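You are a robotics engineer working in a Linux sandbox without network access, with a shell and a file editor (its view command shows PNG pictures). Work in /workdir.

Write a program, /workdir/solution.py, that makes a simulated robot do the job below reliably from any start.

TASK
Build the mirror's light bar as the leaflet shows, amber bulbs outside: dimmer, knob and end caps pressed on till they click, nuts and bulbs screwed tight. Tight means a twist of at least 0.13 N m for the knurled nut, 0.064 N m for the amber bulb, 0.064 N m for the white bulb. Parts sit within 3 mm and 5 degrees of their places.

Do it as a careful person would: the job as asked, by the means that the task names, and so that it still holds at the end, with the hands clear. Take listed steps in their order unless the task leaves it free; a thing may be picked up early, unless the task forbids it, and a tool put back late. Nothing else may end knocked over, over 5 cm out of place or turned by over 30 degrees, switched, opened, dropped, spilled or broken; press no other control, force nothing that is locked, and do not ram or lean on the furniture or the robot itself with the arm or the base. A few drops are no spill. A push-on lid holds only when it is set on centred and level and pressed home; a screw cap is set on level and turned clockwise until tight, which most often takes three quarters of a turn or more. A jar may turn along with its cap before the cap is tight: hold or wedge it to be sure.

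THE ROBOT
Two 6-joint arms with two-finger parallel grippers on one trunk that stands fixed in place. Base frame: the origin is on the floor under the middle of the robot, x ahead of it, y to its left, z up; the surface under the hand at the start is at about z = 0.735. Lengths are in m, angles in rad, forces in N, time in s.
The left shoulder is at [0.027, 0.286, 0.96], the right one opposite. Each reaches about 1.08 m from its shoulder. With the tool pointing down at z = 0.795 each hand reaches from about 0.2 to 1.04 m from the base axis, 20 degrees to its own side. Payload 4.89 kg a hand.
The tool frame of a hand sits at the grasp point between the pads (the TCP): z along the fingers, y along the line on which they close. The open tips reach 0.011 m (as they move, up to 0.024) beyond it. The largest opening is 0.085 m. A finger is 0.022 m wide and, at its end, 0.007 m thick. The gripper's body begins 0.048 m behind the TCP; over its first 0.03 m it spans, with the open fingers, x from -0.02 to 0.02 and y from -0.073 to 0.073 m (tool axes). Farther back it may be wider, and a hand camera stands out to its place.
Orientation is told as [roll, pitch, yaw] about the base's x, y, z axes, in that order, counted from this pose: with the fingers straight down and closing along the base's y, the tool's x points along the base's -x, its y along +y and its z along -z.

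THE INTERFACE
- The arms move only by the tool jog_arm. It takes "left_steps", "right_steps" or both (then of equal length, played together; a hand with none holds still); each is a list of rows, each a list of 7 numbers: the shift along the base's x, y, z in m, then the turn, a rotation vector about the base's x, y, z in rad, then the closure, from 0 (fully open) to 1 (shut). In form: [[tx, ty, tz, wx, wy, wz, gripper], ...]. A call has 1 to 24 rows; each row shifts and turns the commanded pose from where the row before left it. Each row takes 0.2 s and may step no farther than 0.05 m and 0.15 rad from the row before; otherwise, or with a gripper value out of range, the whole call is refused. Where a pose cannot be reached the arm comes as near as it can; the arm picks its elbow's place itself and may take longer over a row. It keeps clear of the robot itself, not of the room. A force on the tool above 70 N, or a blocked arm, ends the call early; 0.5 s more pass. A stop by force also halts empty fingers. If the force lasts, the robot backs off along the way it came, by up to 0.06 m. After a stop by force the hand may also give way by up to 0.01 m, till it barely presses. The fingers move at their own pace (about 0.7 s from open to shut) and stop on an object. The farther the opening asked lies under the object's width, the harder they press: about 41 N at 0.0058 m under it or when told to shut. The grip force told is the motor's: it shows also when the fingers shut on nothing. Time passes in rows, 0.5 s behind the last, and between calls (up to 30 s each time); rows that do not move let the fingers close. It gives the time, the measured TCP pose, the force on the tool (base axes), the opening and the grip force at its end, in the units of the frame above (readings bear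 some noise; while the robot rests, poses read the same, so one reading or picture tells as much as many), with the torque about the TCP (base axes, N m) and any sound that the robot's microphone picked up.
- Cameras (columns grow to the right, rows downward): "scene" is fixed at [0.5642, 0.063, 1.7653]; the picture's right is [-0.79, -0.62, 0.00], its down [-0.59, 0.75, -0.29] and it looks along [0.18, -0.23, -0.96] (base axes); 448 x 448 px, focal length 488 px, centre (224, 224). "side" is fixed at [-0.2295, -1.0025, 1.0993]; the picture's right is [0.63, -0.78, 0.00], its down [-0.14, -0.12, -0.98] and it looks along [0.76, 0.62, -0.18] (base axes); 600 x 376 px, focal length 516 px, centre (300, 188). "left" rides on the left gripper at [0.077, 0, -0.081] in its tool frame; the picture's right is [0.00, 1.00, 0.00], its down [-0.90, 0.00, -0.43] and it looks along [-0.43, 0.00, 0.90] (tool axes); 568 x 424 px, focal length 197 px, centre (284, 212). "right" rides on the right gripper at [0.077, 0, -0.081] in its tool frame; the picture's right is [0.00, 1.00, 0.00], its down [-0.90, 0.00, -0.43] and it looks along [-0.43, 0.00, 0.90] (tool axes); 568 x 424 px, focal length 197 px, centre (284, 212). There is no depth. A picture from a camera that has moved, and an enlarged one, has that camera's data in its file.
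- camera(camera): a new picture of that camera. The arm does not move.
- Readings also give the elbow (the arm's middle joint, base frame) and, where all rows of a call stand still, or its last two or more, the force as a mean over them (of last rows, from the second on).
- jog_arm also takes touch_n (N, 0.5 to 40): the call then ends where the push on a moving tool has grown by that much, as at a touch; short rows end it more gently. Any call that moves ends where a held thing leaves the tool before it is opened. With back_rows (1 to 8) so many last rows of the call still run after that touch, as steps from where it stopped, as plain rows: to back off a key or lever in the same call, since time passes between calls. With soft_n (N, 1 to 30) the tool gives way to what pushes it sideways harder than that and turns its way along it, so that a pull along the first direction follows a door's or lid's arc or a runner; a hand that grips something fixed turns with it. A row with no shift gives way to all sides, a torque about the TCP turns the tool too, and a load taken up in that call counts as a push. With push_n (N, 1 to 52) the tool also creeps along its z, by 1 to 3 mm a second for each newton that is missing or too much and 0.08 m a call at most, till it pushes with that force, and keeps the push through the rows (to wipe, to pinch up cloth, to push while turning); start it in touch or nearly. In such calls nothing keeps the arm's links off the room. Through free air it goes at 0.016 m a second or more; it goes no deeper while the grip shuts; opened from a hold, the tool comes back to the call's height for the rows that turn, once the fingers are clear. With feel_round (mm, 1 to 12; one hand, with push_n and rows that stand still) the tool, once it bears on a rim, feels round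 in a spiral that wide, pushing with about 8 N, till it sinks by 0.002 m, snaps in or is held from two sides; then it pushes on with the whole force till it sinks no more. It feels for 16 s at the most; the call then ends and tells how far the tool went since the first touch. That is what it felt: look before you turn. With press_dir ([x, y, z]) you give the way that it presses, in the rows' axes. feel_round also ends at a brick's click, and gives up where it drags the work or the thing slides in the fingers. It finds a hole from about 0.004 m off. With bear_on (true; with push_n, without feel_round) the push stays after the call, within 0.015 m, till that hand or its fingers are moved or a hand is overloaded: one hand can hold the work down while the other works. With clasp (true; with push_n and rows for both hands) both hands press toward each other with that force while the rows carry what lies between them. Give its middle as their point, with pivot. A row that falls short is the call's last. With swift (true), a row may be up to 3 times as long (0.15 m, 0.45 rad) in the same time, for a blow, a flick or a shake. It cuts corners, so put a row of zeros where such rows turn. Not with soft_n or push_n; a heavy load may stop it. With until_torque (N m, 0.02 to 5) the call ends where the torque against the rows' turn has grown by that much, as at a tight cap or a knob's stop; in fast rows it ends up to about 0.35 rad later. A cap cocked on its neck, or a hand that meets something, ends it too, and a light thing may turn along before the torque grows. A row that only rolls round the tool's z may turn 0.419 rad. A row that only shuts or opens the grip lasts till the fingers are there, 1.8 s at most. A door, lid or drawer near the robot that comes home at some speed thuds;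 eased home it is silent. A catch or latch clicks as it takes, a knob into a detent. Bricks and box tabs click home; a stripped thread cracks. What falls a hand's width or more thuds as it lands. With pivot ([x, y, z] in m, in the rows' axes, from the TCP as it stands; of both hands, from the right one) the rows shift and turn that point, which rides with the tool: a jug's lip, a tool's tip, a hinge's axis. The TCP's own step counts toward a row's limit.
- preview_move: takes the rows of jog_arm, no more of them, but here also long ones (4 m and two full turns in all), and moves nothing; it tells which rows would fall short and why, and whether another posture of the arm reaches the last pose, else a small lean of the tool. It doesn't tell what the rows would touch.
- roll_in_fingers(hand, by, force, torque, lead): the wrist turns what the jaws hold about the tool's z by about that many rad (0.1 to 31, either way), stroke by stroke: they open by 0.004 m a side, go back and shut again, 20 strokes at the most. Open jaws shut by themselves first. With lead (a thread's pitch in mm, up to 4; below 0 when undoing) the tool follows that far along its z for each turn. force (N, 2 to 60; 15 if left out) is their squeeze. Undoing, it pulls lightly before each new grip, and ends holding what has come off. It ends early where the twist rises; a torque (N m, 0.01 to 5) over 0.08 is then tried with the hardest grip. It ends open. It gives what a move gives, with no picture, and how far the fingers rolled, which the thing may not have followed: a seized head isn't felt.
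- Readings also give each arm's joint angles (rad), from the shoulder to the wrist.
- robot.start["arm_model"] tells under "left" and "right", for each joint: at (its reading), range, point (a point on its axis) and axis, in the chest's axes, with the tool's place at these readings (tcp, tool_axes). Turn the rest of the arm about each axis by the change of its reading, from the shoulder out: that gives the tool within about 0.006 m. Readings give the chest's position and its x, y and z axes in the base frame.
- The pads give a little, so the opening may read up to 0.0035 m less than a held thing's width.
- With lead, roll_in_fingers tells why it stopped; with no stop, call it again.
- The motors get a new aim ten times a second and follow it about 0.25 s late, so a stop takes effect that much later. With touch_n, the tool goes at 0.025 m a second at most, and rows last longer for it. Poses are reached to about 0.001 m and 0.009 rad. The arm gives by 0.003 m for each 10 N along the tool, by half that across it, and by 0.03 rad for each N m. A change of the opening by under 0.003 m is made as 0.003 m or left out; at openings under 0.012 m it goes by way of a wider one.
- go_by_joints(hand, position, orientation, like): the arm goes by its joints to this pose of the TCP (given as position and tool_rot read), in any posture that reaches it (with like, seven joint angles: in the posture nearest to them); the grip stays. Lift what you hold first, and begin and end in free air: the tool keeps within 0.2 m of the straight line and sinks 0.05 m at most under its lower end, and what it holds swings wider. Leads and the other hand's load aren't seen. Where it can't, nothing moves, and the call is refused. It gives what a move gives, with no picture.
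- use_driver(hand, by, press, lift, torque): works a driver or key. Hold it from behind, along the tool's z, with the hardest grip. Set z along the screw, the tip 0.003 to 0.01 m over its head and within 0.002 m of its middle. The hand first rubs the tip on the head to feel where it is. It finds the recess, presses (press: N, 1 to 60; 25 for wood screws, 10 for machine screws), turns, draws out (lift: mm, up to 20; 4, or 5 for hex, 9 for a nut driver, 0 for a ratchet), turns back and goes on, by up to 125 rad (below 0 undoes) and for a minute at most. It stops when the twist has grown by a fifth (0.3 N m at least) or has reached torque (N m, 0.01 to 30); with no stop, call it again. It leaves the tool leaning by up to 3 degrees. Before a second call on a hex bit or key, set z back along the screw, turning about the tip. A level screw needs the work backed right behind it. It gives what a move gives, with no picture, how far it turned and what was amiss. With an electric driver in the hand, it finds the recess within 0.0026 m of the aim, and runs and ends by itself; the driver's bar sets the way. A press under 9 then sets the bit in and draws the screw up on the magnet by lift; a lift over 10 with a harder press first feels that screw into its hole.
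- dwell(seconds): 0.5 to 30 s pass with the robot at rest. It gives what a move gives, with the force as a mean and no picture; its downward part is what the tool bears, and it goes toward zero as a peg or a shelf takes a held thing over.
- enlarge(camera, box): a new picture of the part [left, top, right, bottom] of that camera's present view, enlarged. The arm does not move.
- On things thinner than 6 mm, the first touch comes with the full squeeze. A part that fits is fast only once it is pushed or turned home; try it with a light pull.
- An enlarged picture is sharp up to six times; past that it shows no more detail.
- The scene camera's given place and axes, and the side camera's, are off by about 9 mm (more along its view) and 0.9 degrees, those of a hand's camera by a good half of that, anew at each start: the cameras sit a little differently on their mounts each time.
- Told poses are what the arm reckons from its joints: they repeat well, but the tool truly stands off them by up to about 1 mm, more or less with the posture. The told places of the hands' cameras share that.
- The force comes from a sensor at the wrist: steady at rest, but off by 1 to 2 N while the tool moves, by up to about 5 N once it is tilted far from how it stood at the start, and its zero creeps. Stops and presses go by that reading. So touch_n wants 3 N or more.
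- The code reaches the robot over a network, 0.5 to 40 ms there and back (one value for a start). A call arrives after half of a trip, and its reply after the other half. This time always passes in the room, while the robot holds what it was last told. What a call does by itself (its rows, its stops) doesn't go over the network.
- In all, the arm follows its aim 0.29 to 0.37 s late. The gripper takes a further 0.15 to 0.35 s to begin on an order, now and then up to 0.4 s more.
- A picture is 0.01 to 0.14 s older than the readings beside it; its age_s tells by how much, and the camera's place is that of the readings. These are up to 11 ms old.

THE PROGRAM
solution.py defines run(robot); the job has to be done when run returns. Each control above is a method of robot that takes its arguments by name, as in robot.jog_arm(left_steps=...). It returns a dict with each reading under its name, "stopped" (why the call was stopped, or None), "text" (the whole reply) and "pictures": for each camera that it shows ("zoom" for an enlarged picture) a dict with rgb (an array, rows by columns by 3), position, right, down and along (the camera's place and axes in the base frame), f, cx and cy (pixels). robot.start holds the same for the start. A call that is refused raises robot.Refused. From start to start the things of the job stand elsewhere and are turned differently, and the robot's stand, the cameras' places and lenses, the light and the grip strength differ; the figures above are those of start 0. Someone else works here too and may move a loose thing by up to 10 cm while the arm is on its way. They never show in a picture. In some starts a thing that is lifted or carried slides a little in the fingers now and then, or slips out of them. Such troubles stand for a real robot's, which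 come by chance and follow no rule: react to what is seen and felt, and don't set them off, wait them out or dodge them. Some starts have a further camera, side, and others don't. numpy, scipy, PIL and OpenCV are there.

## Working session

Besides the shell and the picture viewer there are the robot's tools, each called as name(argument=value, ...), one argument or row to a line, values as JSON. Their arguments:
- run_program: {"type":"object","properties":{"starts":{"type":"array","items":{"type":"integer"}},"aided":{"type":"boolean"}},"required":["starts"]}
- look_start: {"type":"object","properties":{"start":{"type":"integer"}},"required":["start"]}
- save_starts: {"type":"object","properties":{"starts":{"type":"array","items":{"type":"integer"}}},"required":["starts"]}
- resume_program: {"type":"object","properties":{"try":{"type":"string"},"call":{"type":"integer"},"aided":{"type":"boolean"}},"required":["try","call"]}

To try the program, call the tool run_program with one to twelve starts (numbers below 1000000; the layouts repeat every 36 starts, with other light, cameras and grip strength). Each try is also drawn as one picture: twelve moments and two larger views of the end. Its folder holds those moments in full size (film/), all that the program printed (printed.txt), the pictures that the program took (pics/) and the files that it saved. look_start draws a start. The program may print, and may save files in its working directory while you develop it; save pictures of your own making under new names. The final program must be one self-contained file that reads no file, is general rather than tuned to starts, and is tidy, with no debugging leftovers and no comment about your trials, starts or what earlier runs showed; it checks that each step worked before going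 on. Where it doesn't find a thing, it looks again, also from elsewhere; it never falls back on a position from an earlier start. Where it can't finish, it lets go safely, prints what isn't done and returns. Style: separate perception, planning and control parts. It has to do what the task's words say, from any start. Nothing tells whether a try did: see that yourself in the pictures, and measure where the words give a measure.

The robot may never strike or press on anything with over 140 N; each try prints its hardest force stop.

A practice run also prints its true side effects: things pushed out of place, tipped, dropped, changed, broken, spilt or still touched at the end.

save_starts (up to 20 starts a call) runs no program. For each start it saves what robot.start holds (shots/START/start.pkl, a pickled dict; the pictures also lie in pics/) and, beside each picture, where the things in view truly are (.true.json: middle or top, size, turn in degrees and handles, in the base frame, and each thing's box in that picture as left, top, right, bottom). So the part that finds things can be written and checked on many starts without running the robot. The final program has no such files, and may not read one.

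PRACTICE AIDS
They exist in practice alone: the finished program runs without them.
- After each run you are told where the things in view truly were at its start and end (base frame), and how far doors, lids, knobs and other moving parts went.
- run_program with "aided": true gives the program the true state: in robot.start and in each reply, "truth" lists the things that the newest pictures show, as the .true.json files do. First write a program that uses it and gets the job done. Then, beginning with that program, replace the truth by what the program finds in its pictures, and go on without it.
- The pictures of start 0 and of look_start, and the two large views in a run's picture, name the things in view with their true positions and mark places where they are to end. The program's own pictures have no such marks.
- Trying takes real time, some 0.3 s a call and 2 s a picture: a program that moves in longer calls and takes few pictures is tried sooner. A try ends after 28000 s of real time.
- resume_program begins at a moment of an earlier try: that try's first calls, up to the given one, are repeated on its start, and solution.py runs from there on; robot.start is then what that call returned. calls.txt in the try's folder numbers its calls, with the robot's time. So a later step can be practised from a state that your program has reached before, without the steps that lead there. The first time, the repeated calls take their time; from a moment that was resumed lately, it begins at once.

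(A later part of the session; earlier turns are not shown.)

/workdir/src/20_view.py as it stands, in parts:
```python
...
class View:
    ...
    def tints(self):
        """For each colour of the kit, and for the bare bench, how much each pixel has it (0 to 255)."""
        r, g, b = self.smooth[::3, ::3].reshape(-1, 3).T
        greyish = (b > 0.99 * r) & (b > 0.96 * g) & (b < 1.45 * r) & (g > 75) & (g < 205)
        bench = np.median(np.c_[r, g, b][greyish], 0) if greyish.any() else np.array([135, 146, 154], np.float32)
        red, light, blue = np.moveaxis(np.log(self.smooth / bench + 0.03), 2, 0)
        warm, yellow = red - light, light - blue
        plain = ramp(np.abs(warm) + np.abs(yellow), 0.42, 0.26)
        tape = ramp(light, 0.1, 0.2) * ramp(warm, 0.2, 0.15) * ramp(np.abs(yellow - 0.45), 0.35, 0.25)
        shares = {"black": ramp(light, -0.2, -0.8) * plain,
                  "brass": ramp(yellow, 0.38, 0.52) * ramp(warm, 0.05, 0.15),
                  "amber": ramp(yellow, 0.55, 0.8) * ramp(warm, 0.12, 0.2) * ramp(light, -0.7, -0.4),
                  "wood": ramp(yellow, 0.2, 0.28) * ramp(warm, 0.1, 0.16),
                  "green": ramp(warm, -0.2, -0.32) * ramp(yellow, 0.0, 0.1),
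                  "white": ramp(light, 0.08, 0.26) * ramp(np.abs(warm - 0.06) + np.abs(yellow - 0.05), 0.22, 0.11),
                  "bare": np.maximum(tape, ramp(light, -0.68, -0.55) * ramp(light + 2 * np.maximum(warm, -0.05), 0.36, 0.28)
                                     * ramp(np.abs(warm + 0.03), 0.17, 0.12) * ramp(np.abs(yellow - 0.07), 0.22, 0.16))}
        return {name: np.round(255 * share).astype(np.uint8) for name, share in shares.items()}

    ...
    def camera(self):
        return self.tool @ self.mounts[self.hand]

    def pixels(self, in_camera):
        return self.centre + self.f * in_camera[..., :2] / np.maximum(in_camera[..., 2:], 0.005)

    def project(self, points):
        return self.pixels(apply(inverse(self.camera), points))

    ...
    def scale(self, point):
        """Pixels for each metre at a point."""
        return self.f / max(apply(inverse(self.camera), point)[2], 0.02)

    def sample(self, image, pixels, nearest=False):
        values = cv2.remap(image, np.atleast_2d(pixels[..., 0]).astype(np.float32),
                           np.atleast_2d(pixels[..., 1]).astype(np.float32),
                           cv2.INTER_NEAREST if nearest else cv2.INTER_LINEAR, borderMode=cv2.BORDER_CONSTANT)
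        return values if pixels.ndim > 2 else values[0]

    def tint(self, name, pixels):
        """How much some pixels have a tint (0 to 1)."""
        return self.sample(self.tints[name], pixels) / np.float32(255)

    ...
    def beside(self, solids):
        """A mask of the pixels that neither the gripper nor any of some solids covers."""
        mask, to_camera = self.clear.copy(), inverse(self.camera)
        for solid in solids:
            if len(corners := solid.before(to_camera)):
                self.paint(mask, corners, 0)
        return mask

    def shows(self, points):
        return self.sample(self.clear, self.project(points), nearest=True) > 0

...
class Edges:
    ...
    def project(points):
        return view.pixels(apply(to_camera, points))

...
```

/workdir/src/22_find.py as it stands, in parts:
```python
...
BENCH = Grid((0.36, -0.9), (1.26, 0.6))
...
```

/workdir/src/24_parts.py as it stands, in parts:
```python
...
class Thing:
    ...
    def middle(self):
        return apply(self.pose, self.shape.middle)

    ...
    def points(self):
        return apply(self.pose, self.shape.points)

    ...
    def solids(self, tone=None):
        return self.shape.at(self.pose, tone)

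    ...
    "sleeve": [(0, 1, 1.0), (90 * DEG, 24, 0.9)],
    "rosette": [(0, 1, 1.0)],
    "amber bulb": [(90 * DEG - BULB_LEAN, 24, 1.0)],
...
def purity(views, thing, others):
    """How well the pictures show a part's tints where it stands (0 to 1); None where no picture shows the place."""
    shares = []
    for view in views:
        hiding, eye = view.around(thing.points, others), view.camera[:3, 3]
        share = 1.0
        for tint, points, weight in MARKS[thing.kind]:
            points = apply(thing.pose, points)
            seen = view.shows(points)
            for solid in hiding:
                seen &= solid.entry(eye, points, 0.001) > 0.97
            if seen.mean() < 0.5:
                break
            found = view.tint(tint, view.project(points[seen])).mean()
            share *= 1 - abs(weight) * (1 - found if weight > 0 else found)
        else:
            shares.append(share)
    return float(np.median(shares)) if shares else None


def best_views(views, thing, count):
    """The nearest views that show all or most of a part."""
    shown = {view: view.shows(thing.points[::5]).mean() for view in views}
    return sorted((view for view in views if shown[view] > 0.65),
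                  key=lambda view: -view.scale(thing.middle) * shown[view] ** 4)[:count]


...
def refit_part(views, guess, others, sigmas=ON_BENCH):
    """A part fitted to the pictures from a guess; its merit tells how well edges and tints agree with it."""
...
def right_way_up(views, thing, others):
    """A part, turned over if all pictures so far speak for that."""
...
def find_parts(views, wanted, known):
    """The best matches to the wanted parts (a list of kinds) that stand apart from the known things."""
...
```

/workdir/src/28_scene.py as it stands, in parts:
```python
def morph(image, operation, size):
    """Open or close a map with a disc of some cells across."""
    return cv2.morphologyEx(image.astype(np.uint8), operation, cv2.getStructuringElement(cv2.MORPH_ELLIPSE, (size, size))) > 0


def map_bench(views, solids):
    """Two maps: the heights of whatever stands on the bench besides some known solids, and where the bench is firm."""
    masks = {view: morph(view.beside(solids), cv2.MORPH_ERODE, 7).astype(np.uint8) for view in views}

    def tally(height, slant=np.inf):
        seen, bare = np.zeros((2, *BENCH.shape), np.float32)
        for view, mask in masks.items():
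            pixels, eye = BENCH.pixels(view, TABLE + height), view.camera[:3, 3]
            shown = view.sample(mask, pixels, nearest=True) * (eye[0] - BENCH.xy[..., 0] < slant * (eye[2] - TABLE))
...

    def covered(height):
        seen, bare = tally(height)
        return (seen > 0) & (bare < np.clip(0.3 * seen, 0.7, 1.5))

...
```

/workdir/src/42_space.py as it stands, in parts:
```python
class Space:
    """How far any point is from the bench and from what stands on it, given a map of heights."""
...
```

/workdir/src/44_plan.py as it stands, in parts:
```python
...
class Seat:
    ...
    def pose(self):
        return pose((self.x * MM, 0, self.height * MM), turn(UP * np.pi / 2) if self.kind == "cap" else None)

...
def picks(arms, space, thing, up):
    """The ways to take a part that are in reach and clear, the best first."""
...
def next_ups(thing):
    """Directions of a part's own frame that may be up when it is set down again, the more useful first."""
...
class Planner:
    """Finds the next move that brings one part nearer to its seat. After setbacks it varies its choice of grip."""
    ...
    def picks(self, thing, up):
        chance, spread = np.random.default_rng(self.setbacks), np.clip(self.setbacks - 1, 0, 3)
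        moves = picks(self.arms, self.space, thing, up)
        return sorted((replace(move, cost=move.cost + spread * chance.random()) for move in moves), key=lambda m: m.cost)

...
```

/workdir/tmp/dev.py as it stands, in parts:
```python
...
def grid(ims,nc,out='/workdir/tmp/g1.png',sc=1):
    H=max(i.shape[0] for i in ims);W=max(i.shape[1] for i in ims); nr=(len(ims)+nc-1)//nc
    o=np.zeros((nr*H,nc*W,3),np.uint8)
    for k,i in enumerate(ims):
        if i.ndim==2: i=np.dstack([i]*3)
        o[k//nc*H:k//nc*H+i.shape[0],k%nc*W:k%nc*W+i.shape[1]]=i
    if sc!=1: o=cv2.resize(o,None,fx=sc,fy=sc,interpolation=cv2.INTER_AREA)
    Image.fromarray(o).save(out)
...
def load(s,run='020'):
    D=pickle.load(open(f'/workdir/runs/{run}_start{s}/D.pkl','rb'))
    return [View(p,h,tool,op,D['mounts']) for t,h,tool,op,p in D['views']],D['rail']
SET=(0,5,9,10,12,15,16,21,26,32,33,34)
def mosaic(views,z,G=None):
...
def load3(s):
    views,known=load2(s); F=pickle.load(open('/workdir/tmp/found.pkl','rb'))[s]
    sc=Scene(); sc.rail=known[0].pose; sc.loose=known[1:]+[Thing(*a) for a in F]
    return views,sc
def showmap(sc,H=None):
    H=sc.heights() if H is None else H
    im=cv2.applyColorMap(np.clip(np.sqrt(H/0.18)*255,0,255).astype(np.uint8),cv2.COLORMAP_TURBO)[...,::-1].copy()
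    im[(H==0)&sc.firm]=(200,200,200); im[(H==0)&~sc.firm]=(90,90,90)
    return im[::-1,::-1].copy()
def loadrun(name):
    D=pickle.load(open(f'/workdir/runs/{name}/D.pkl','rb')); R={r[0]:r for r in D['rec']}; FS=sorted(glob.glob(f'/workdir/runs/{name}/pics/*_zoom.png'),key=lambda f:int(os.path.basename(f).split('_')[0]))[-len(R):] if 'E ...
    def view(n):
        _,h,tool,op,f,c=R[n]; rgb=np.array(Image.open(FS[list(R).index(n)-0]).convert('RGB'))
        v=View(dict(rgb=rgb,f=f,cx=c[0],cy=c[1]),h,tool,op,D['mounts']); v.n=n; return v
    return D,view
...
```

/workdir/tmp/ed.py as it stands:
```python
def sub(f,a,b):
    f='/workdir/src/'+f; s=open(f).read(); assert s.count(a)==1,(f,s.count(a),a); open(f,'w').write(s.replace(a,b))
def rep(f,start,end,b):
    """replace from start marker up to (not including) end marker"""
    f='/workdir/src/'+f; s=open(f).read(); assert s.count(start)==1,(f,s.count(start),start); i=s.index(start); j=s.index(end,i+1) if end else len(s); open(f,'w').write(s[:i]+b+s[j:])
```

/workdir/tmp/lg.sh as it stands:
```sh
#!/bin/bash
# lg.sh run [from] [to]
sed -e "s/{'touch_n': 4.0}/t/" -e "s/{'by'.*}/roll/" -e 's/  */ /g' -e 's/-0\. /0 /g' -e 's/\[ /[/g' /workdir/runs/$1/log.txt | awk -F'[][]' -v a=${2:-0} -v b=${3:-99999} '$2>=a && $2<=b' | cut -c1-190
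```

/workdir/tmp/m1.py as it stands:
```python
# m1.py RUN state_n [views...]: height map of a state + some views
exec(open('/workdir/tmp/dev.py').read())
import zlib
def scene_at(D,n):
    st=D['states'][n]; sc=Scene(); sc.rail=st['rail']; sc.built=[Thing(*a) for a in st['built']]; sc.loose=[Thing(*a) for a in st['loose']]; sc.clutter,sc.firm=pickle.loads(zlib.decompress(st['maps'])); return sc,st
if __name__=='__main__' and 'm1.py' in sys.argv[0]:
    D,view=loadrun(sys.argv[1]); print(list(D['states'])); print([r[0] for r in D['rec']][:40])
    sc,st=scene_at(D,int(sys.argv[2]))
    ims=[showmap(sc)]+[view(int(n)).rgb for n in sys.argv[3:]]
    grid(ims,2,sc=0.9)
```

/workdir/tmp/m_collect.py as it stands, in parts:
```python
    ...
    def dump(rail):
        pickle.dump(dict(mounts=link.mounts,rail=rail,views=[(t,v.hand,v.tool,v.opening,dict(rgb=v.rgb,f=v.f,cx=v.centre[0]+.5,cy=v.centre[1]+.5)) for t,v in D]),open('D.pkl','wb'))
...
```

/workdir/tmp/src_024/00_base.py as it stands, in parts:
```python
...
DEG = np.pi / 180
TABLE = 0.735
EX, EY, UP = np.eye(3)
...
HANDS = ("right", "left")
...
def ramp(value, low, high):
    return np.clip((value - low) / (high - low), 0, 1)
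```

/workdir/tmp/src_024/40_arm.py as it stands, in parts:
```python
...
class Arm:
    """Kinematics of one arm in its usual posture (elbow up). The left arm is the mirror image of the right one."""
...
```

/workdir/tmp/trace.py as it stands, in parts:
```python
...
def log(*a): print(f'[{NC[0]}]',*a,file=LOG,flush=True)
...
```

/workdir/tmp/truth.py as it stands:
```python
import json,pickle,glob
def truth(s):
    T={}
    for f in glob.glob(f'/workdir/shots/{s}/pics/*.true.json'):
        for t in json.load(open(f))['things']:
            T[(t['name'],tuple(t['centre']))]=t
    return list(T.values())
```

```bash
cd /workdir && cat > tmp/m2.py <<'EOF'
exec(open('/workdir/tmp/m1.py').read())
def open_bench(view,solids,thr=0.035,area=9000):
    shade=np.log(view.smooth+10)
    slope=np.hypot(cv2.Sobel(shade,-1,1,0),cv2.Sobel(shade,-1,0,1)).max(2)/8
    bare=(view.tints['bare']>128)&(slope<thr)&(view.clear>0)
    known=(view.clear>0)&~morph(view.beside(solids),cv2.MORPH_ERODE,7)&morph(view.clear,cv2.MORPH_ERODE,9)
    n,lab=cv2.connectedComponents((morph(bare,cv2.MORPH_OPEN,3)|known).astype(np.uint8),connectivity=4)
    big=np.bincount(lab[bare],minlength=n)>area; big[0]=False
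    return big[lab],slope,bare
if 'm2.py' in sys.argv[0]:
    D,view=loadrun(sys.argv[1]); sc,st=scene_at(D,int(sys.argv[2])); ims=[]
    for n in sys.argv[3:]:
        v=view(int(n)); m,slope,bare=open_bench(v,sc.solids())
        im=v.rgb.copy(); im[m&bare]=im[m&bare]//2+np.array((0,100,0),np.uint8); k=bare&~m; im[k]=im[k]//2+np.array((120,0,0),np.uint8)
        print(n,np.percentile(slope[m&bare],[50,90,99]))
        ims.append(im)
    grid(ims,3,sc=0.8)
EOF
python3 tmp/m2.py 025_start15 54 7 9 14 16 18 20 22 24 26
```

```text
7 [0.0103 0.0237 0.0331]
9 [0.0103 0.0238 0.0332]
14 [0.0089 0.0221 0.0333]
16 [0.0079 0.0186 0.0325]
18 [0.0076 0.0167 0.0309]
20 [0.0093 0.0233 0.0333]
22 [0.0091 0.0237 0.0335]
24 [0.0084 0.0223 0.033 ]
26 [0.0075 0.0222 0.0332]
```

View /workdir/tmp/g1.png

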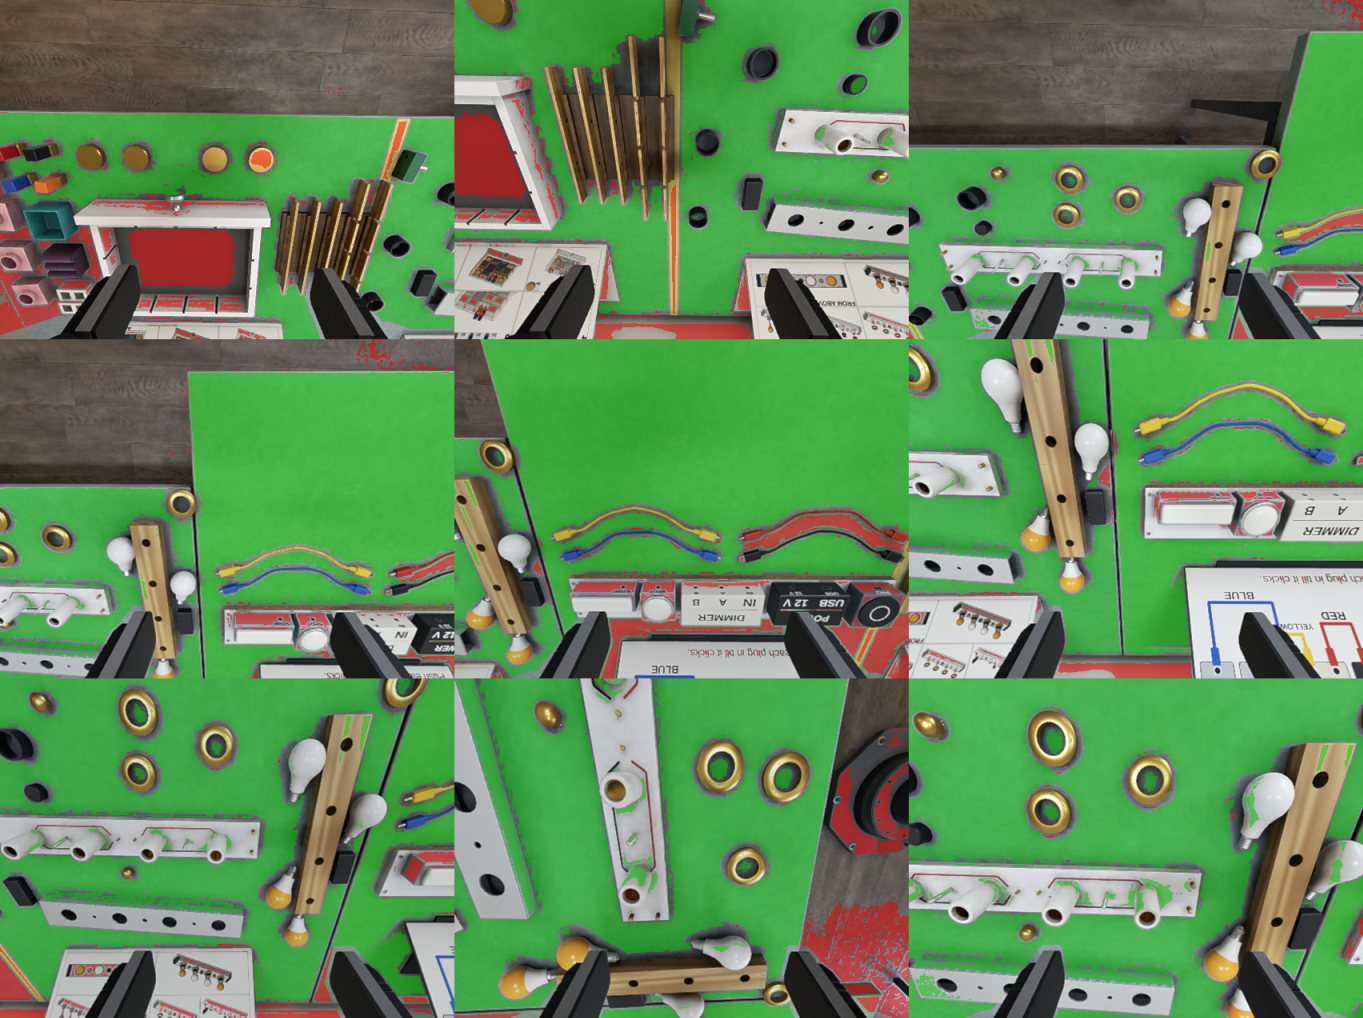

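```bash
cd /workdir && python3 - <<'EOF'
exec(open('/workdir/tmp/ed.py').read())
rep('28_scene.py','''def map_bench(''','''    def covered(height):''','''def bare_bench(view, free):
    """Pixels of the bench's colour in wide smooth stretches. Outside the mask `free`, known things may join these up."""
    shade, tinted = np.log(view.smooth + 10), view.tints["bare"] > 128
    slope = np.hypot(cv2.Sobel(shade, -1, 1, 0), cv2.Sobel(shade, -1, 0, 1)).max(2) / 8
    even = tinted & free & (slope < max(3.5 * np.median(np.r_[slope[tinted & free], 0]), 0.03))
    known = morph(view.clear, cv2.MORPH_ERODE, 9) & ~free
    count, stretch = cv2.connectedComponents((morph(even, cv2.MORPH_OPEN, 3) | known).astype(np.uint8), connectivity=4)
    wide = np.bincount(stretch[even & (stretch > 0)], minlength=count) > 0.04 * free.size
    return morph(wide[stretch], cv2.MORPH_DILATE, 11) & tinted & free


def map_bench(views, solids):
    """Two maps: the heights of whatever stands on the bench besides some known solids, and where the bench is firm."""
    free = {view: morph(view.beside(solids), cv2.MORPH_ERODE, 7) for view in views}
    masks = {view: np.dstack([mask, bare_bench(view, mask)]).astype(np.uint8) for view, mask in free.items()}

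    def tally(height, slant=np.inf):
        """For each cell, how many views show it, and how many of them show the bare bench there."""
        counts = np.zeros((*BENCH.shape, 2), np.uint8)
        for view, mask in masks.items():
            eye = view.camera[:3, 3]
            steep = eye[0] - BENCH.xy[..., :1] < slant * (eye[2] - TABLE)
            counts += view.sample(mask, BENCH.pixels(view, TABLE + height), nearest=True) * steep
        return counts[..., 0], counts[..., 1]

''')
EOF
cat > tmp/m3.py <<'EOF'
exec(open('/workdir/tmp/m1.py').read())
ims=[]
for s in map(int,sys.argv[1:]):
    views,sc=load3(s); t=time.time(); sc.clutter,sc.firm=map_bench(views,sc.solids()); im=showmap(sc); cv2.putText(im,str(s),(300,420),0,1,(255,255,255),2); ims.append(im)
print(time.time()-t)
grid(ims,3,sc=0.6)
EOF
python3 tmp/m3.py 0 5 9 10 12 15 16 21 26 32 33 34
```

```text
3.3682544231414795
```

View /workdir/tmp/g1.png

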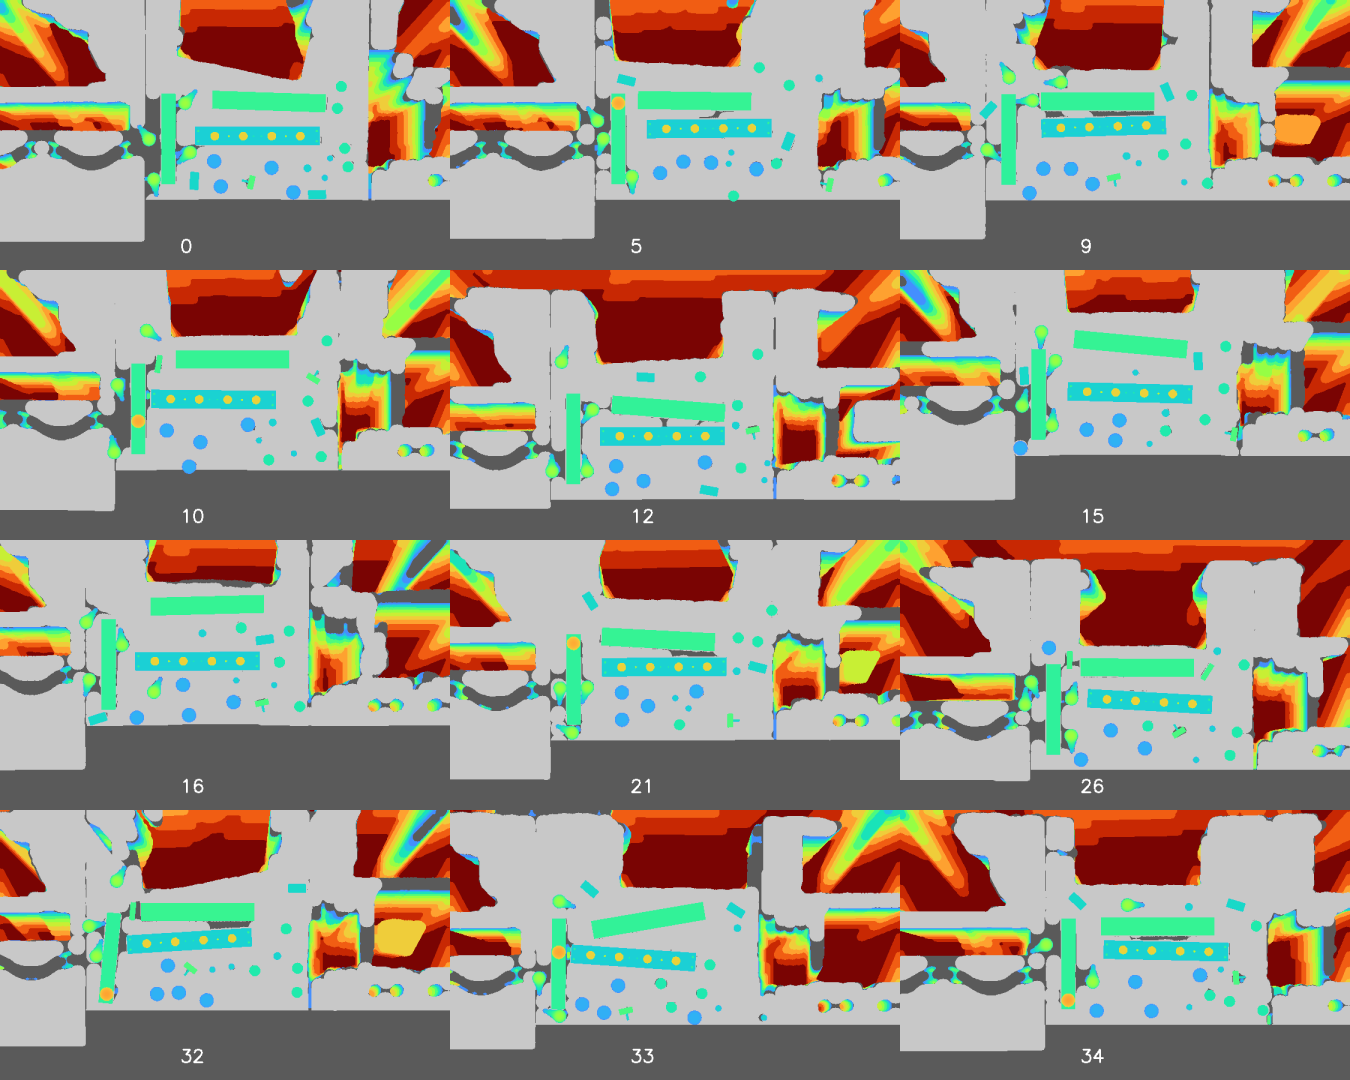

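```bash
cd /workdir && python3 - <<'EOF'
exec(open('/workdir/tmp/ed.py').read())
sub('20_view.py','''        tape = ramp(light, 0.1, 0.2) * ramp(warm, 0.2, 0.15) * ramp(np.abs(yellow - 0.45), 0.35, 0.25)
''','')
sub('20_view.py','''                  "bare": np.maximum(tape, ramp(light, -0.68, -0.55) * ramp(light + 2 * np.maximum(warm, -0.05), 0.36, 0.28)
                                     * ramp(np.abs(warm + 0.03), 0.17, 0.12) * ramp(np.abs(yellow - 0.07), 0.22, 0.16))}
''','''                  "tape": ramp(light, 0.1, 0.2) * ramp(warm, 0.2, 0.15) * ramp(np.abs(yellow - 0.45), 0.35, 0.25),
                  "bare": (ramp(light, -0.68, -0.55) * ramp(light + 2 * np.maximum(warm, -0.05), 0.36, 0.28)
                           * ramp(np.abs(warm + 0.03), 0.17, 0.12) * ramp(np.abs(yellow - 0.07), 0.22, 0.16))}
''')
sub('20_view.py','For each colour of the kit, and for the bare bench, how','For each colour of the kit, the bare bench and its marking tape, how')
rep('28_scene.py','''def bare_bench(''','''def map_bench(''','''def bare_bench(view, free):
    """Pixels of the bench's colour in wide smooth stretches; tape, and known things outside a mask, join these up."""
    shade, tinted, tape = np.log(view.smooth + 10), view.tints["bare"] > 128, view.tints["tape"] > 128
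    slope = np.hypot(cv2.Sobel(shade, -1, 1, 0), cv2.Sobel(shade, -1, 0, 1)).max(2) / 8
    even = morph(tinted & free & (slope < max(3.5 * np.median(np.r_[slope[tinted & free], 0]), 0.03)), cv2.MORPH_OPEN, 3)
    joining = morph(view.clear, cv2.MORPH_ERODE, 9) & ~free | morph(morph(tape, cv2.MORPH_OPEN, 3), cv2.MORPH_DILATE, 7)
    count, stretch = cv2.connectedComponents((even | joining).astype(np.uint8), connectivity=4)
    wide = np.bincount(stretch[even], minlength=count) > 0.04 * free.size
    return morph(wide[stretch], cv2.MORPH_DILATE, 11) & (tinted | tape) & free


''')
EOF
python3 tmp/m3.py 0 5 9 10 12 15 16 21 26 32 33 34; cat tmp/p1.py
```

```text
2.939483165740967
exec(open('/workdir/tmp/dev.py').read())
def job(s):
    views,sc=load3(s); sc.clutter,sc.firm=pickle.load(open('tmp/maps.pkl','rb'))[s]
    for t in sc.loose: t.pose=right_way_up(views,t,sc.solids([t])).pose
    del views
    st=pickle.load(open(f'shots/{s}/start.pkl','rb')); arms={h:Arm(st,h) for h in HANDS}; out=[]; T0=time.time()
    for step in LEAFLET:
        seats=list(step)
        for k in range(14):
            if not seats: break
            m=next_move(arms,sc,seats,0)
            if m is None: out.append(f'FAIL{[x.kind for x in seats]}'); break
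            th=m.thing; tp=th.pose@m.grasp; tq=m.goal@m.grasp
            tl=lambda T:f'{angle_between(T[:3,2],-UP)/DEG:.0f}'
            if m.cost>3 or not m.seat: out.append(th.kind[:3]+f':{m.hand[0].upper()}{m.cost:.1f}'+(f'({tl(tp)},{tl(tq)})' if tl(tp)+tl(tq)!='00' else '')+('n' if m.opening-m.width<0.01 else '')+('' if m.seat else f'pull{gap(m.goal,th.pose):.2f}' if m.pulled else '>'))
            if m.seat: seats.remove(m.seat); sc.loose.remove(th); sc.built.append(Thing(th.kind,m.seat.pose))
            else: th.pose=m.goal
    return f'{s} {time.time()-T0:.0f}s '+' '.join(out)
import multiprocessing as mp
cv2.setNumThreads(1)
for r in mp.Pool(2).imap(job,list(map(int,sys.argv[1:])) or SET): print(r,flush=True)
```

View /workdir/tmp/g1.png

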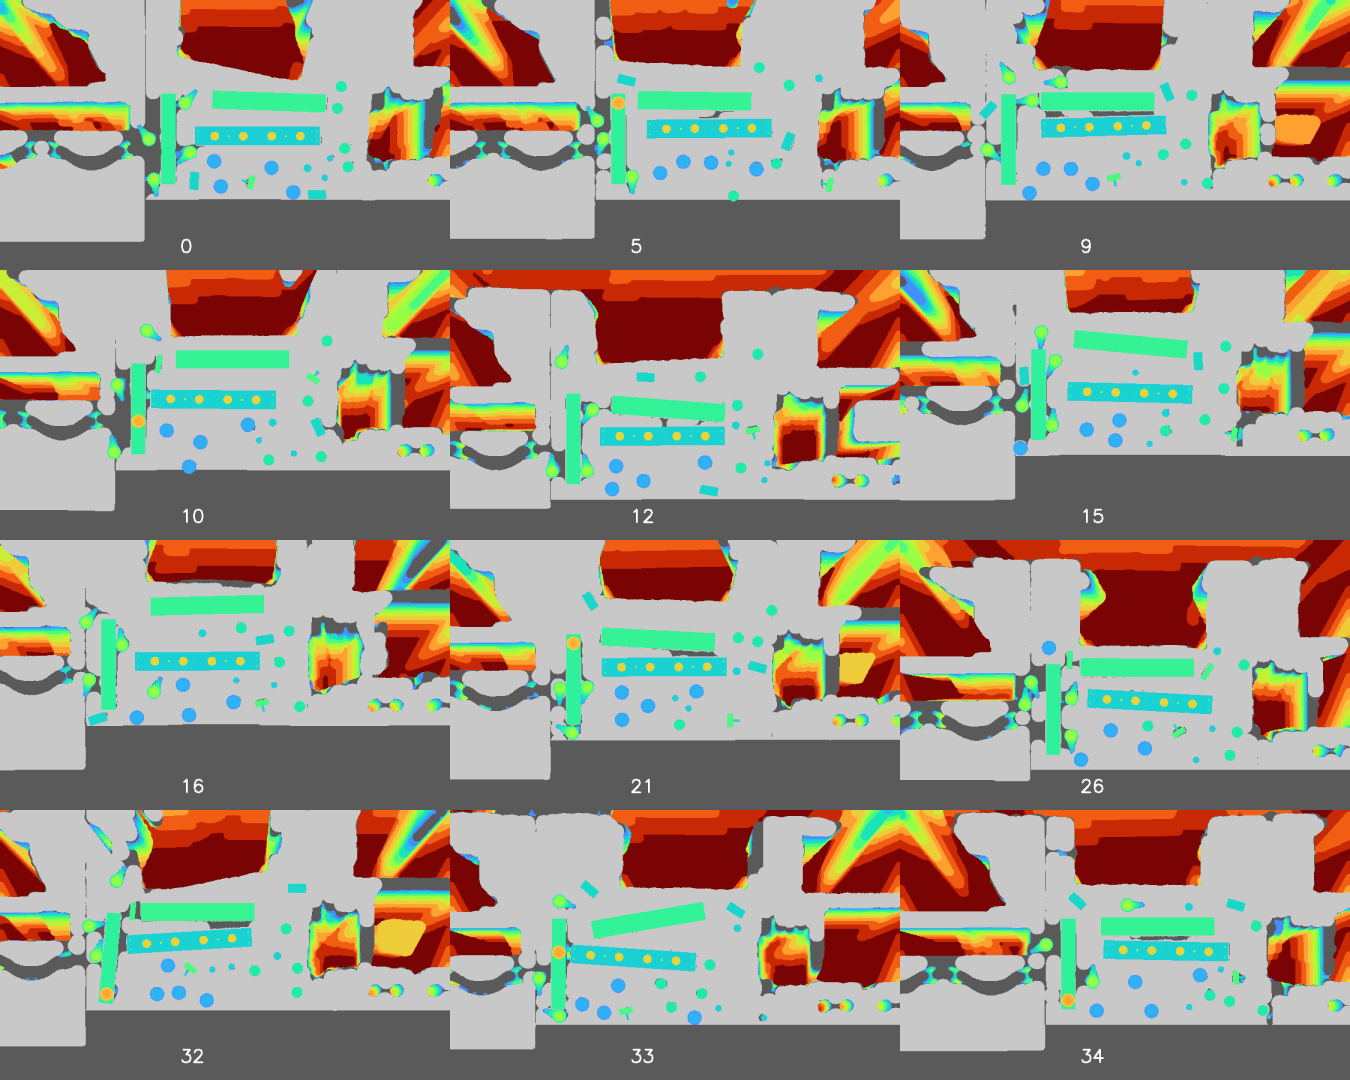

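```bash
cd /workdir && cat > tmp/m4.py <<'EOF'
exec(open('/workdir/tmp/dev.py').read())
M={}
for s in SET:
    views,sc=load3(s); M[s]=map_bench(views,sc.solids())
pickle.dump(M,open('/workdir/tmp/maps.pkl','wb'))
EOF
python3 tmp/m4.py && python3 tmp/p1.py
```

```text
0 25s dim:R3.4(45,45)> cap:R5.0(45,45)> amb:L0.0(0,1)> cap:R4.5(45,45)> whi:L4.1(37,36)
5 28s dim:R3.4(45,45)> cap:R6.5> cap:R4.9(53,37)> kno:R2.5(12,12)> amb:L0.8(37,37)> cap:R6.5(45,45)> whi:L3.9(18,69)
9 27s dim:R3.4(45,45)> cap:R6.9(12,12)> cap:L6.9> cap:R5.0(45,45)> cap:R4.9(53,37)> amb:R3.4(48,38)
10 28s dim:R4.8> dim:R3.3(45,45)> cap:L3.1(25,25)> cap:R6.3> cap:R5.0(45,45)> whi:L3.7(12,60)n FAIL['amber bulb']
12 29s dim:R7.1(37,53)> nut:R2.2(12,12)> cap:R4.9(53,37)> cap:R9.0(12,12)> cap:R6.8(45,45)>
15 29s dim:R3.7(45,45)> nut:R0.2(12,12)> cov:R-1.6(25,25)pull0.02 cap:R5.5(45,45)> cap:L9.0(12,12)n> cap:L5.1(53,37)> amb:L3.9(37,34)> amb:L4.8(22,19)n> whi:L3.1(30,57)
16 35s dim:R3.5(45,45)> kno:R0.8(12,12)> sle:R0.2(12,12)> cov:R-2.6(25,25)pull0.04 cap:R0.3> cov:R-2.5(25,25)pull0.04 cap:L6.2> cap:R4.5(53,37)> cap:R6.7> cap:R5.0(45,45)> amb:L5.0(30,69)
21 23s dim:R3.5(45,45)> cap:R6.9> cap:R4.9(53,37)> FAIL['cap'] whi:L3.1(28,69) amb:L3.3(28,66)
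26 22s dim:R4.9> dim:R3.4(45,45)>
32 24s dim:R3.3(37,53)> cap:R8.3(12,12)> cap:R5.8(45,45)> whi:L3.5(37,38)
33 32s dim:R3.4(45,45)> cap:L8.5(25,25)> cap:R6.9> cap:R5.1(53,37)> cap:L5.7(53,37)>
34 27s dim:R4.9> dim:R3.4(45,45)> cap:R7.1> cap:R7.9(25,25)> cap:R5.0(45,45)> cap:L4.9(53,37)>
```

```bash
cd /workdir && tmp/lg.sh 025_start16 60 215 | grep -v "feel err\|grip err" | cut -c1-140 | awk '/MOVE.*(nut).*-> the/{exit} {print}' | tail -32; echo; tmp/lg.sh 025_start5 | grep -B7 -A9 "is not between" | cut -c1-200;  grep -E "STRAY|SURVEY" runs/025_start5/log.txt | cut -c1-200
```

```text
[92] MOVE 192s sleeve right at [0.966, -0.206] tilt 12,12 cost 0.2 -> [0.69, -0.326]
[95] part sleeve [0.3 0.2 0. 0 0 -0.8] merit 0.70 sup 0.94
[97] r t z 27.1 F [0.2 1. -1. ] op 0.0488 
[98] opening -0.2 force 24.7
[101] held sleeve fit [0.1 0.2 0.4 0 -0.2 0. ] sup 0.87 n 59 spread [0.4 0.2 0.7 0.6 1.9 0.6]
[103] r t z 27.1 F [0. 0.9 0.3] op 0.0348 TOUCH stopped in row 5 (right hand)=the force on the tool changed by as much as was asked; the com
[105] MOVE 205s cover right at [1.041, -0.093] tilt 25,25 cost -2.6 -> pull
[110] r t z 33.0 F [0.5 0.8 -0.9] op 0.0853 
[111] r {'touch_n': 20} z 33.5 F [1.8 1.3 0.2] op 0.0853 
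[112] MOVE 212s cap right at [0.926, -0.284] tilt 0,0 cost 0.3 -> [0.696, -0.52]
[115] part cap [0.3 -0.3 0 0 0. -0.5] merit 0.42 sup 0.57
[117] r t z 20.9 F [0.5 0.9 -0.3] op 0.0725 
[118] opening 0.0 force 24.7
[121] held cap fit [-0.3 0.1 0.5 0 1.8 0.1] sup 0.97 n 96 spread [0.9 0.4 1.2 0.5 3.8 0.4]
[123] r t z 21.3 F [1.3 0.7 0.2] op 0.058 TOUCH stopped in row 5 (right hand)=the force on the tool changed by as much as was asked; the com
[125] MOVE 224s cover right at [1.001, -0.094] tilt 25,25 cost -2.5 -> pull
[129] SETBACK there is no place to look from
[152] rail True [0 -2.8 0.5] 0.02 sup 0.91 n 2139 [0.11 0.11]
[169] rail True [0.1 0.1 0.3] 0.03 sup 0.92 n 6721 [0.03 0.05]
[169] seated? [-0.2 0.9 -0.3 -0.5 -0.1 0.1] 0.15
[169] SURVEY 289s [0.8539, -0.063] 90.2 18 18 cov:0.84 rac:0.94 sle:0.99 sle:0.99 sle:0.96 sle:0.95 nut:0.90 whi:0.90 nut:0.89 cap:0.87 kno:
[169] MOVE 289s cover right at [1.012, -0.093] tilt 35,35 cost -0.9 -> pull
[174] r t z 31.9 F [0.2 0.1 -0.8] op 0.0848 
[175] r {'touch_n': 20} z 32.2 F [1.7 0.1 -0.6] op 0.0848 
[176] MOVE 304s sleeve right at [0.956, -0.366] tilt 12,12 cost 0.1 -> [0.734, -0.26]
[180] part sleeve [0.2 0 -0.1 0. 0. 4.3] merit 0.74 sup 1.00
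[182] r t z 27.5 F [0.2 0.8 -0.6] op 0.0488 
[183] opening -0.5 force 25.3
[186] held sleeve fit [0.1 0.1 0.2 0 -0.2 0 ] sup 0.97 n 66 spread [0.4 0.2 0.7 0.6 1.8 0.6]
[188] r t z 27.5 F [-0.2 0.4 -0.6] op 0.0345 TOUCH stopped in row 5 (right hand)=the force on the tool changed by as much as was asked; the 
[190] SETBACK no way is found to bring the cover at +0 mm
[215] rail True [-0.2 -0.1 0.4] -0.04 sup 0.87 n 2291 [0.08 0.13]

[270] MOVE 509s rosette right at [0.72, -0.179] tilt 0,0 cost 0.0 -> the rosette at +48 mm
[273] part rosette [0.2 0.6 0. 0. 0 0.8] merit 0.66 sup 0.90
[275] r t z 23.8 F [0.1 0.5 -0.4] op 0.0601 
[275] feel err [-0.1 -0.9 -0.2 0.2 0 0.1]
[275] grip err [-0.1 -0.9 -0.2 0.2 0 0.1]
[276] opening -1.7 force 20.5
[278] r {} z 130.7 F [-0.2 -0.1 -0.8] op 0.0382 the held thing left the tool stopped in row 8 (right hand)=the held thing left the tool; the commanded pose is now the measured one
[278] SETBACK the rosette is not between the fingers
[302] rail True [0.2 -0.6 0.1] -0.01 sup 0.85 n 1319 [0.11 0.11]
[320] rail True [-0.1 0. 0.2] -0.01 sup 0.88 n 3428 [0.05 0.05]
[320] seated? [-0.2 -0.5 7.6 -0.2 -0.1 0. ] 0.13
[320] seated? [-0.4 -0.1 -0.3 -0.1 0 0. ] 0.12
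[320] seated? [0.2 0.3 0.2 -0.1 0.1 0 ] 0.13
[320] seated? [0.3 -0.4 0.2 0 0.2 0 ] 0.15
[320] STRAY rosette None
[320] SURVEY 579s [0.8261, -0.2646] 90.0 12 11 rac:0.93 sle:0.97 sle:0.94 sle:0.94 sle:0.92 whi:0.84 ros:0.79 ros:0.77 whi:0.76 ros:0.75 amb:0.64 amb:0.50
[320] MOVE 580s rosette right at [0.717, -0.271] tilt 0,0 cost 0.1 -> the rosette at -48 mm
[40] SURVEY 126s [0.8306, -0.2649] 90.5 19 19 cov:0.90 rac:0.74 sle:0.97 cap:0.96 kno:0.95 sle:0.95 cap:0.93 nut:0.92 sle:0.91 nut:0.90 whi:0.84 sle:0.82 whi:0.81 dim:0.80 ros:0.79 ros:0.77 ros:0.76 r
[320]   STRAY rosette None
[320] SURVEY 579s [0.8261, -0.2646] 90.0 12 11 rac:0.93 sle:0.97 sle:0.94 sle:0.94 sle:0.92 whi:0.84 ros:0.79 ros:0.77 whi:0.76 ros:0.75 amb:0.64 amb:0.50
[414]   STRAY rosette None
[414] SURVEY 694s [0.826, -0.2645] 90.0 9 8 rac:0.91 sle:0.98 sle:0.96 sle:0.90 sle:0.88 whi:0.82 whi:0.78 amb:0.72 amb:0.62
[453]   STRAY rosette None
[453] SURVEY 760s [0.8262, -0.2646] 90.0 9 8 rac:0.92 sle:0.99 sle:0.98 sle:0.94 whi:0.82 sle:0.81 whi:0.75 amb:0.69 amb:0.58
[492]   STRAY rosette None
[492] SURVEY 822s [0.8262, -0.2645] 90.0 9 8 rac:0.89 sle:0.96 sle:0.95 sle:0.91 sle:0.91 whi:0.80 whi:0.72 amb:0.62 amb:0.50
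```

```bash
cd /workdir && cat > tmp/m5.py <<'EOF'
# m5.py RUN from to x y z : crops around a point in the views of a call range
exec(open('/workdir/tmp/m1.py').read())
D,view=loadrun(sys.argv[1]); a,b=map(int,sys.argv[2:4]); P=np.array(list(map(float,sys.argv[4:7]))); ims=[]
for r in D['rec']:
    if a<r[0]<=b:
        v=view(r[0])
        if v.shows(P[None])[0]:
            c=v.project(P); h=0.045*v.scale(P); M=np.array([[110/h,0,110-c[0]*110/h],[0,110/h,110-c[1]*110/h]])
            im=cv2.warpAffine(v.rgb,M,(220,220),flags=cv2.INTER_CUBIC); cv2.putText(im,str(r[0]),(3,14),0,0.5,(255,0,0),2); ims.append(im)
grid(ims,6)
EOF
python3 tmp/m5.py 025_start5 278 320 0.733 -0.206 0.74
```

```text
(no output)
```

View /workdir/tmp/g1.png

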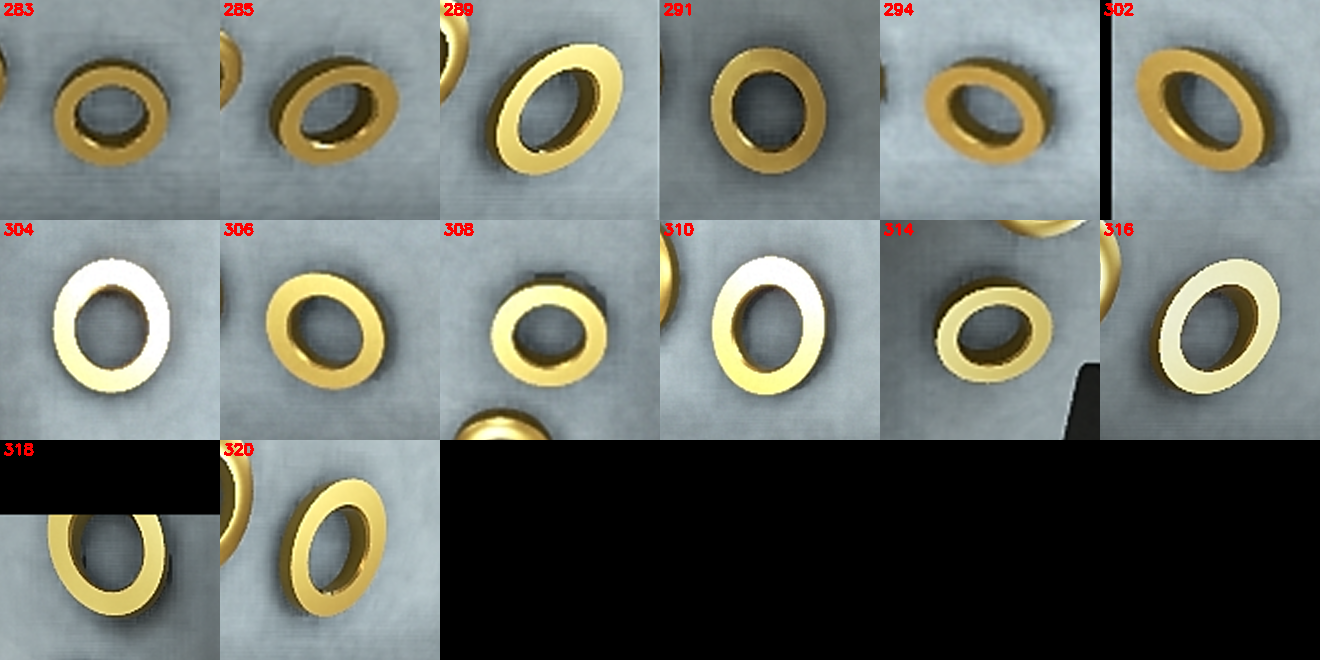

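```bash
cd /workdir && python3 - <<'EOF'
exec(open('/workdir/tmp/ed.py').read())
sub('20_view.py','''                  "tape":''','''                  "glare": ramp(light, 0.22, 0.36),
                  "tape":''')
sub('20_view.py','For each colour of the kit, the bare bench and its marking tape, how much each pixel has it (0 to 255).','For each colour of the kit and of the bench, how much each pixel has it (0 to 255).')
sub('24_parts.py','''            found = view.tint(tint, view.project(points[seen])).mean()
''','''            alike = (tint, "glare") if tint == "brass" and weight > 0 else (tint,)  # brass may mirror a lamp
            found = np.max([view.tint(name, view.project(points[seen])) for name in alike], 0).mean()
''')
EOF
cat > tmp/m6.py <<'EOF'
exec(open('/workdir/tmp/m1.py').read())
D,view=loadrun('025_start5')
for a,b in ((278,320),(375,414),(414,453),(453,492)):
    n=min(k for k in D['states'] if k>=b-3) if b<490 else max(D['states'])
    sc,st=scene_at(D,n); views=[view(r[0]) for r in D['rec'] if a<r[0]<=b]
    known=sc.assembly+[t for t in sc.loose if t.kind!='rosette']
    F=find_parts(views,['rosette']*4,known)
    print(len(views),[(t.middle.round(3).tolist(),round(float(t.merit),2),t.pose[2,2].round(1),round(float(t.evidence),1)) for t in F])
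    t=[t for t in F if abs(t.middle[1]+0.206)<0.01]
    if t: print([(v.n,round(float(refit_part([v],t[0],sc.solids()).merit),2)) for v in best_views(views,t[0],10)])
EOF
python3 tmp/m6.py
```

```text
18 [([0.695, -0.423, 0.74], 0.82, np.float64(1.0), 3.6), ([0.717, -0.271, 0.74], 0.8, np.float64(1.0), 7.9), ([0.682, -0.102, 0.74], 0.76, np.float64(1.0), 5.2), ([0.734, -0.205, 0.74], 0.46, np.float64(-1.0), 3.5)]
[(310, 0.48), (316, 0.54), (304, 0.21), (320, 0.74), (306, 0.74), (289, 0.7), (308, 0.62), (291, 0.75), (302, 0.75), (314, 0.63)]
18 [([0.734, -0.206, 0.74], 0.45, np.float64(-1.0), 5.8)]
[(404, 0.5), (410, 0.56), (398, 0.22), (414, 0.75), (400, 0.72), (402, 0.63), (408, 0.64), (396, 0.45), (376, 0.75), (388, 0.75)]
18 [([0.734, -0.205, 0.74], 0.54, np.float64(-1.0), 6.1)]
[(443, 0.44), (449, 0.55), (437, 0.25), (453, 0.74), (439, 0.69), (424, 0.69), (441, 0.63), (435, 0.64), (447, 0.63), (416, 0.75)]
18 [([0.734, -0.205, 0.74], 0.47, np.float64(-1.0), 6.1)]
[(482, 0.57), (488, 0.58), (476, 0.22), (492, 0.74), (478, 0.75), (461, 0.72), (480, 0.64), (463, 0.73), (486, 0.62), (474, 0.75)]
```

```bash
cd /workdir && python3 - <<'EOF'
exec(open('/workdir/tmp/ed.py').read())
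sub('24_parts.py','''    "rosette": [(0, 1, 1.0)],''','''    "rosette": [(0, 1, 1.0), (180 * DEG, 1, 0.95)],''')
EOF
python3 tmp/m6.py | grep -v "^\[("; cat > tmp/p2.py <<'EOF'
exec(open('/workdir/tmp/dev.py').read())
s=int(sys.argv[1]); kind=sys.argv[2]
views,sc=load3(s); sc.clutter,sc.firm=pickle.load(open('tmp/maps.pkl','rb'))[s]
for t in sc.loose: t.pose=right_way_up(views,t,sc.solids([t])).pose
st=pickle.load(open(f'shots/{s}/start.pkl','rb')); arms={h:Arm(st,h) for h in HANDS}
for t in sc.loose:
    if t.kind==kind:
        P=Planner(arms,sc,t)
        print(t.middle,t.pose[:3,2],[(len(P.picks(t,up))) for up in next_ups(t)],len(picks(arms,Space(np.zeros(BENCH.shape,np.float32)),t,UP)))
        keep=sc.clutter; sc.clutter=0*keep; print('   no clutter',len(Planner(arms,sc,t).picks(t,next_ups(t)[-1]))); sc.clutter=keep
grid([cv2.resize(showmap(sc)[:350,:450],None,fx=1.5,fy=1.5),cv2.resize(mosaic(views,0.02)[::-1,::-1][:350,:450],None,fx=1.5,fy=1.5)],2,out=f'/workdir/tmp/g{sys.argv[3]}.png')
EOF
python3 tmp/p2.py 10 "amber bulb" 1; python3 tmp/p2.py 21 cap 2; python3 -c "
from PIL import Image
a,b=Image.open('/workdir/tmp/g1.png'),Image.open('/workdir/tmp/g2.png'); o=Image.new('RGB',(a.width,2*a.height)); o.paste(a); o.paste(b,(0,a.height)); o.save('/workdir/tmp/g1.png')"
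```

```text
18 [([0.695, -0.423, 0.74], 0.82, np.float64(1.0), 3.6), ([0.682, -0.102, 0.74], 0.81, np.float64(1.0), 5.1), ([0.717, -0.271, 0.74], 0.8, np.float64(1.0), 7.9), ([0.733, -0.206, 0.74], 0.6, np.float64(-1.0), 7.9)]
18 [([0.733, -0.206, 0.74], 0.54, np.float64(-1.0), 6.5)]
18 [([0.733, -0.207, 0.74], 0.59, np.float64(-1.0), 7.5)]
18 [([0.733, -0.206, 0.74], 0.63, np.float64(-1.0), 7.9)]
[1.0595 0.1134 0.7589] [0.5308 0.7756 0.3417] [4] 5
   no clutter 8
[0.7548 0.1378 0.8047] [-0.0041  0.0057  1.    ] [445, 590, 533, 650] 2107
   no clutter 654
[ 0.8346 -0.4266  0.7435] [-0.9669  0.2551 -0.    ] [0, 16] 14
   no clutter 50
[1.0556 0.1315 0.7434] [ 0.5265 -0.8502 -0.    ] [0, 0] 3
   no clutter 1
```

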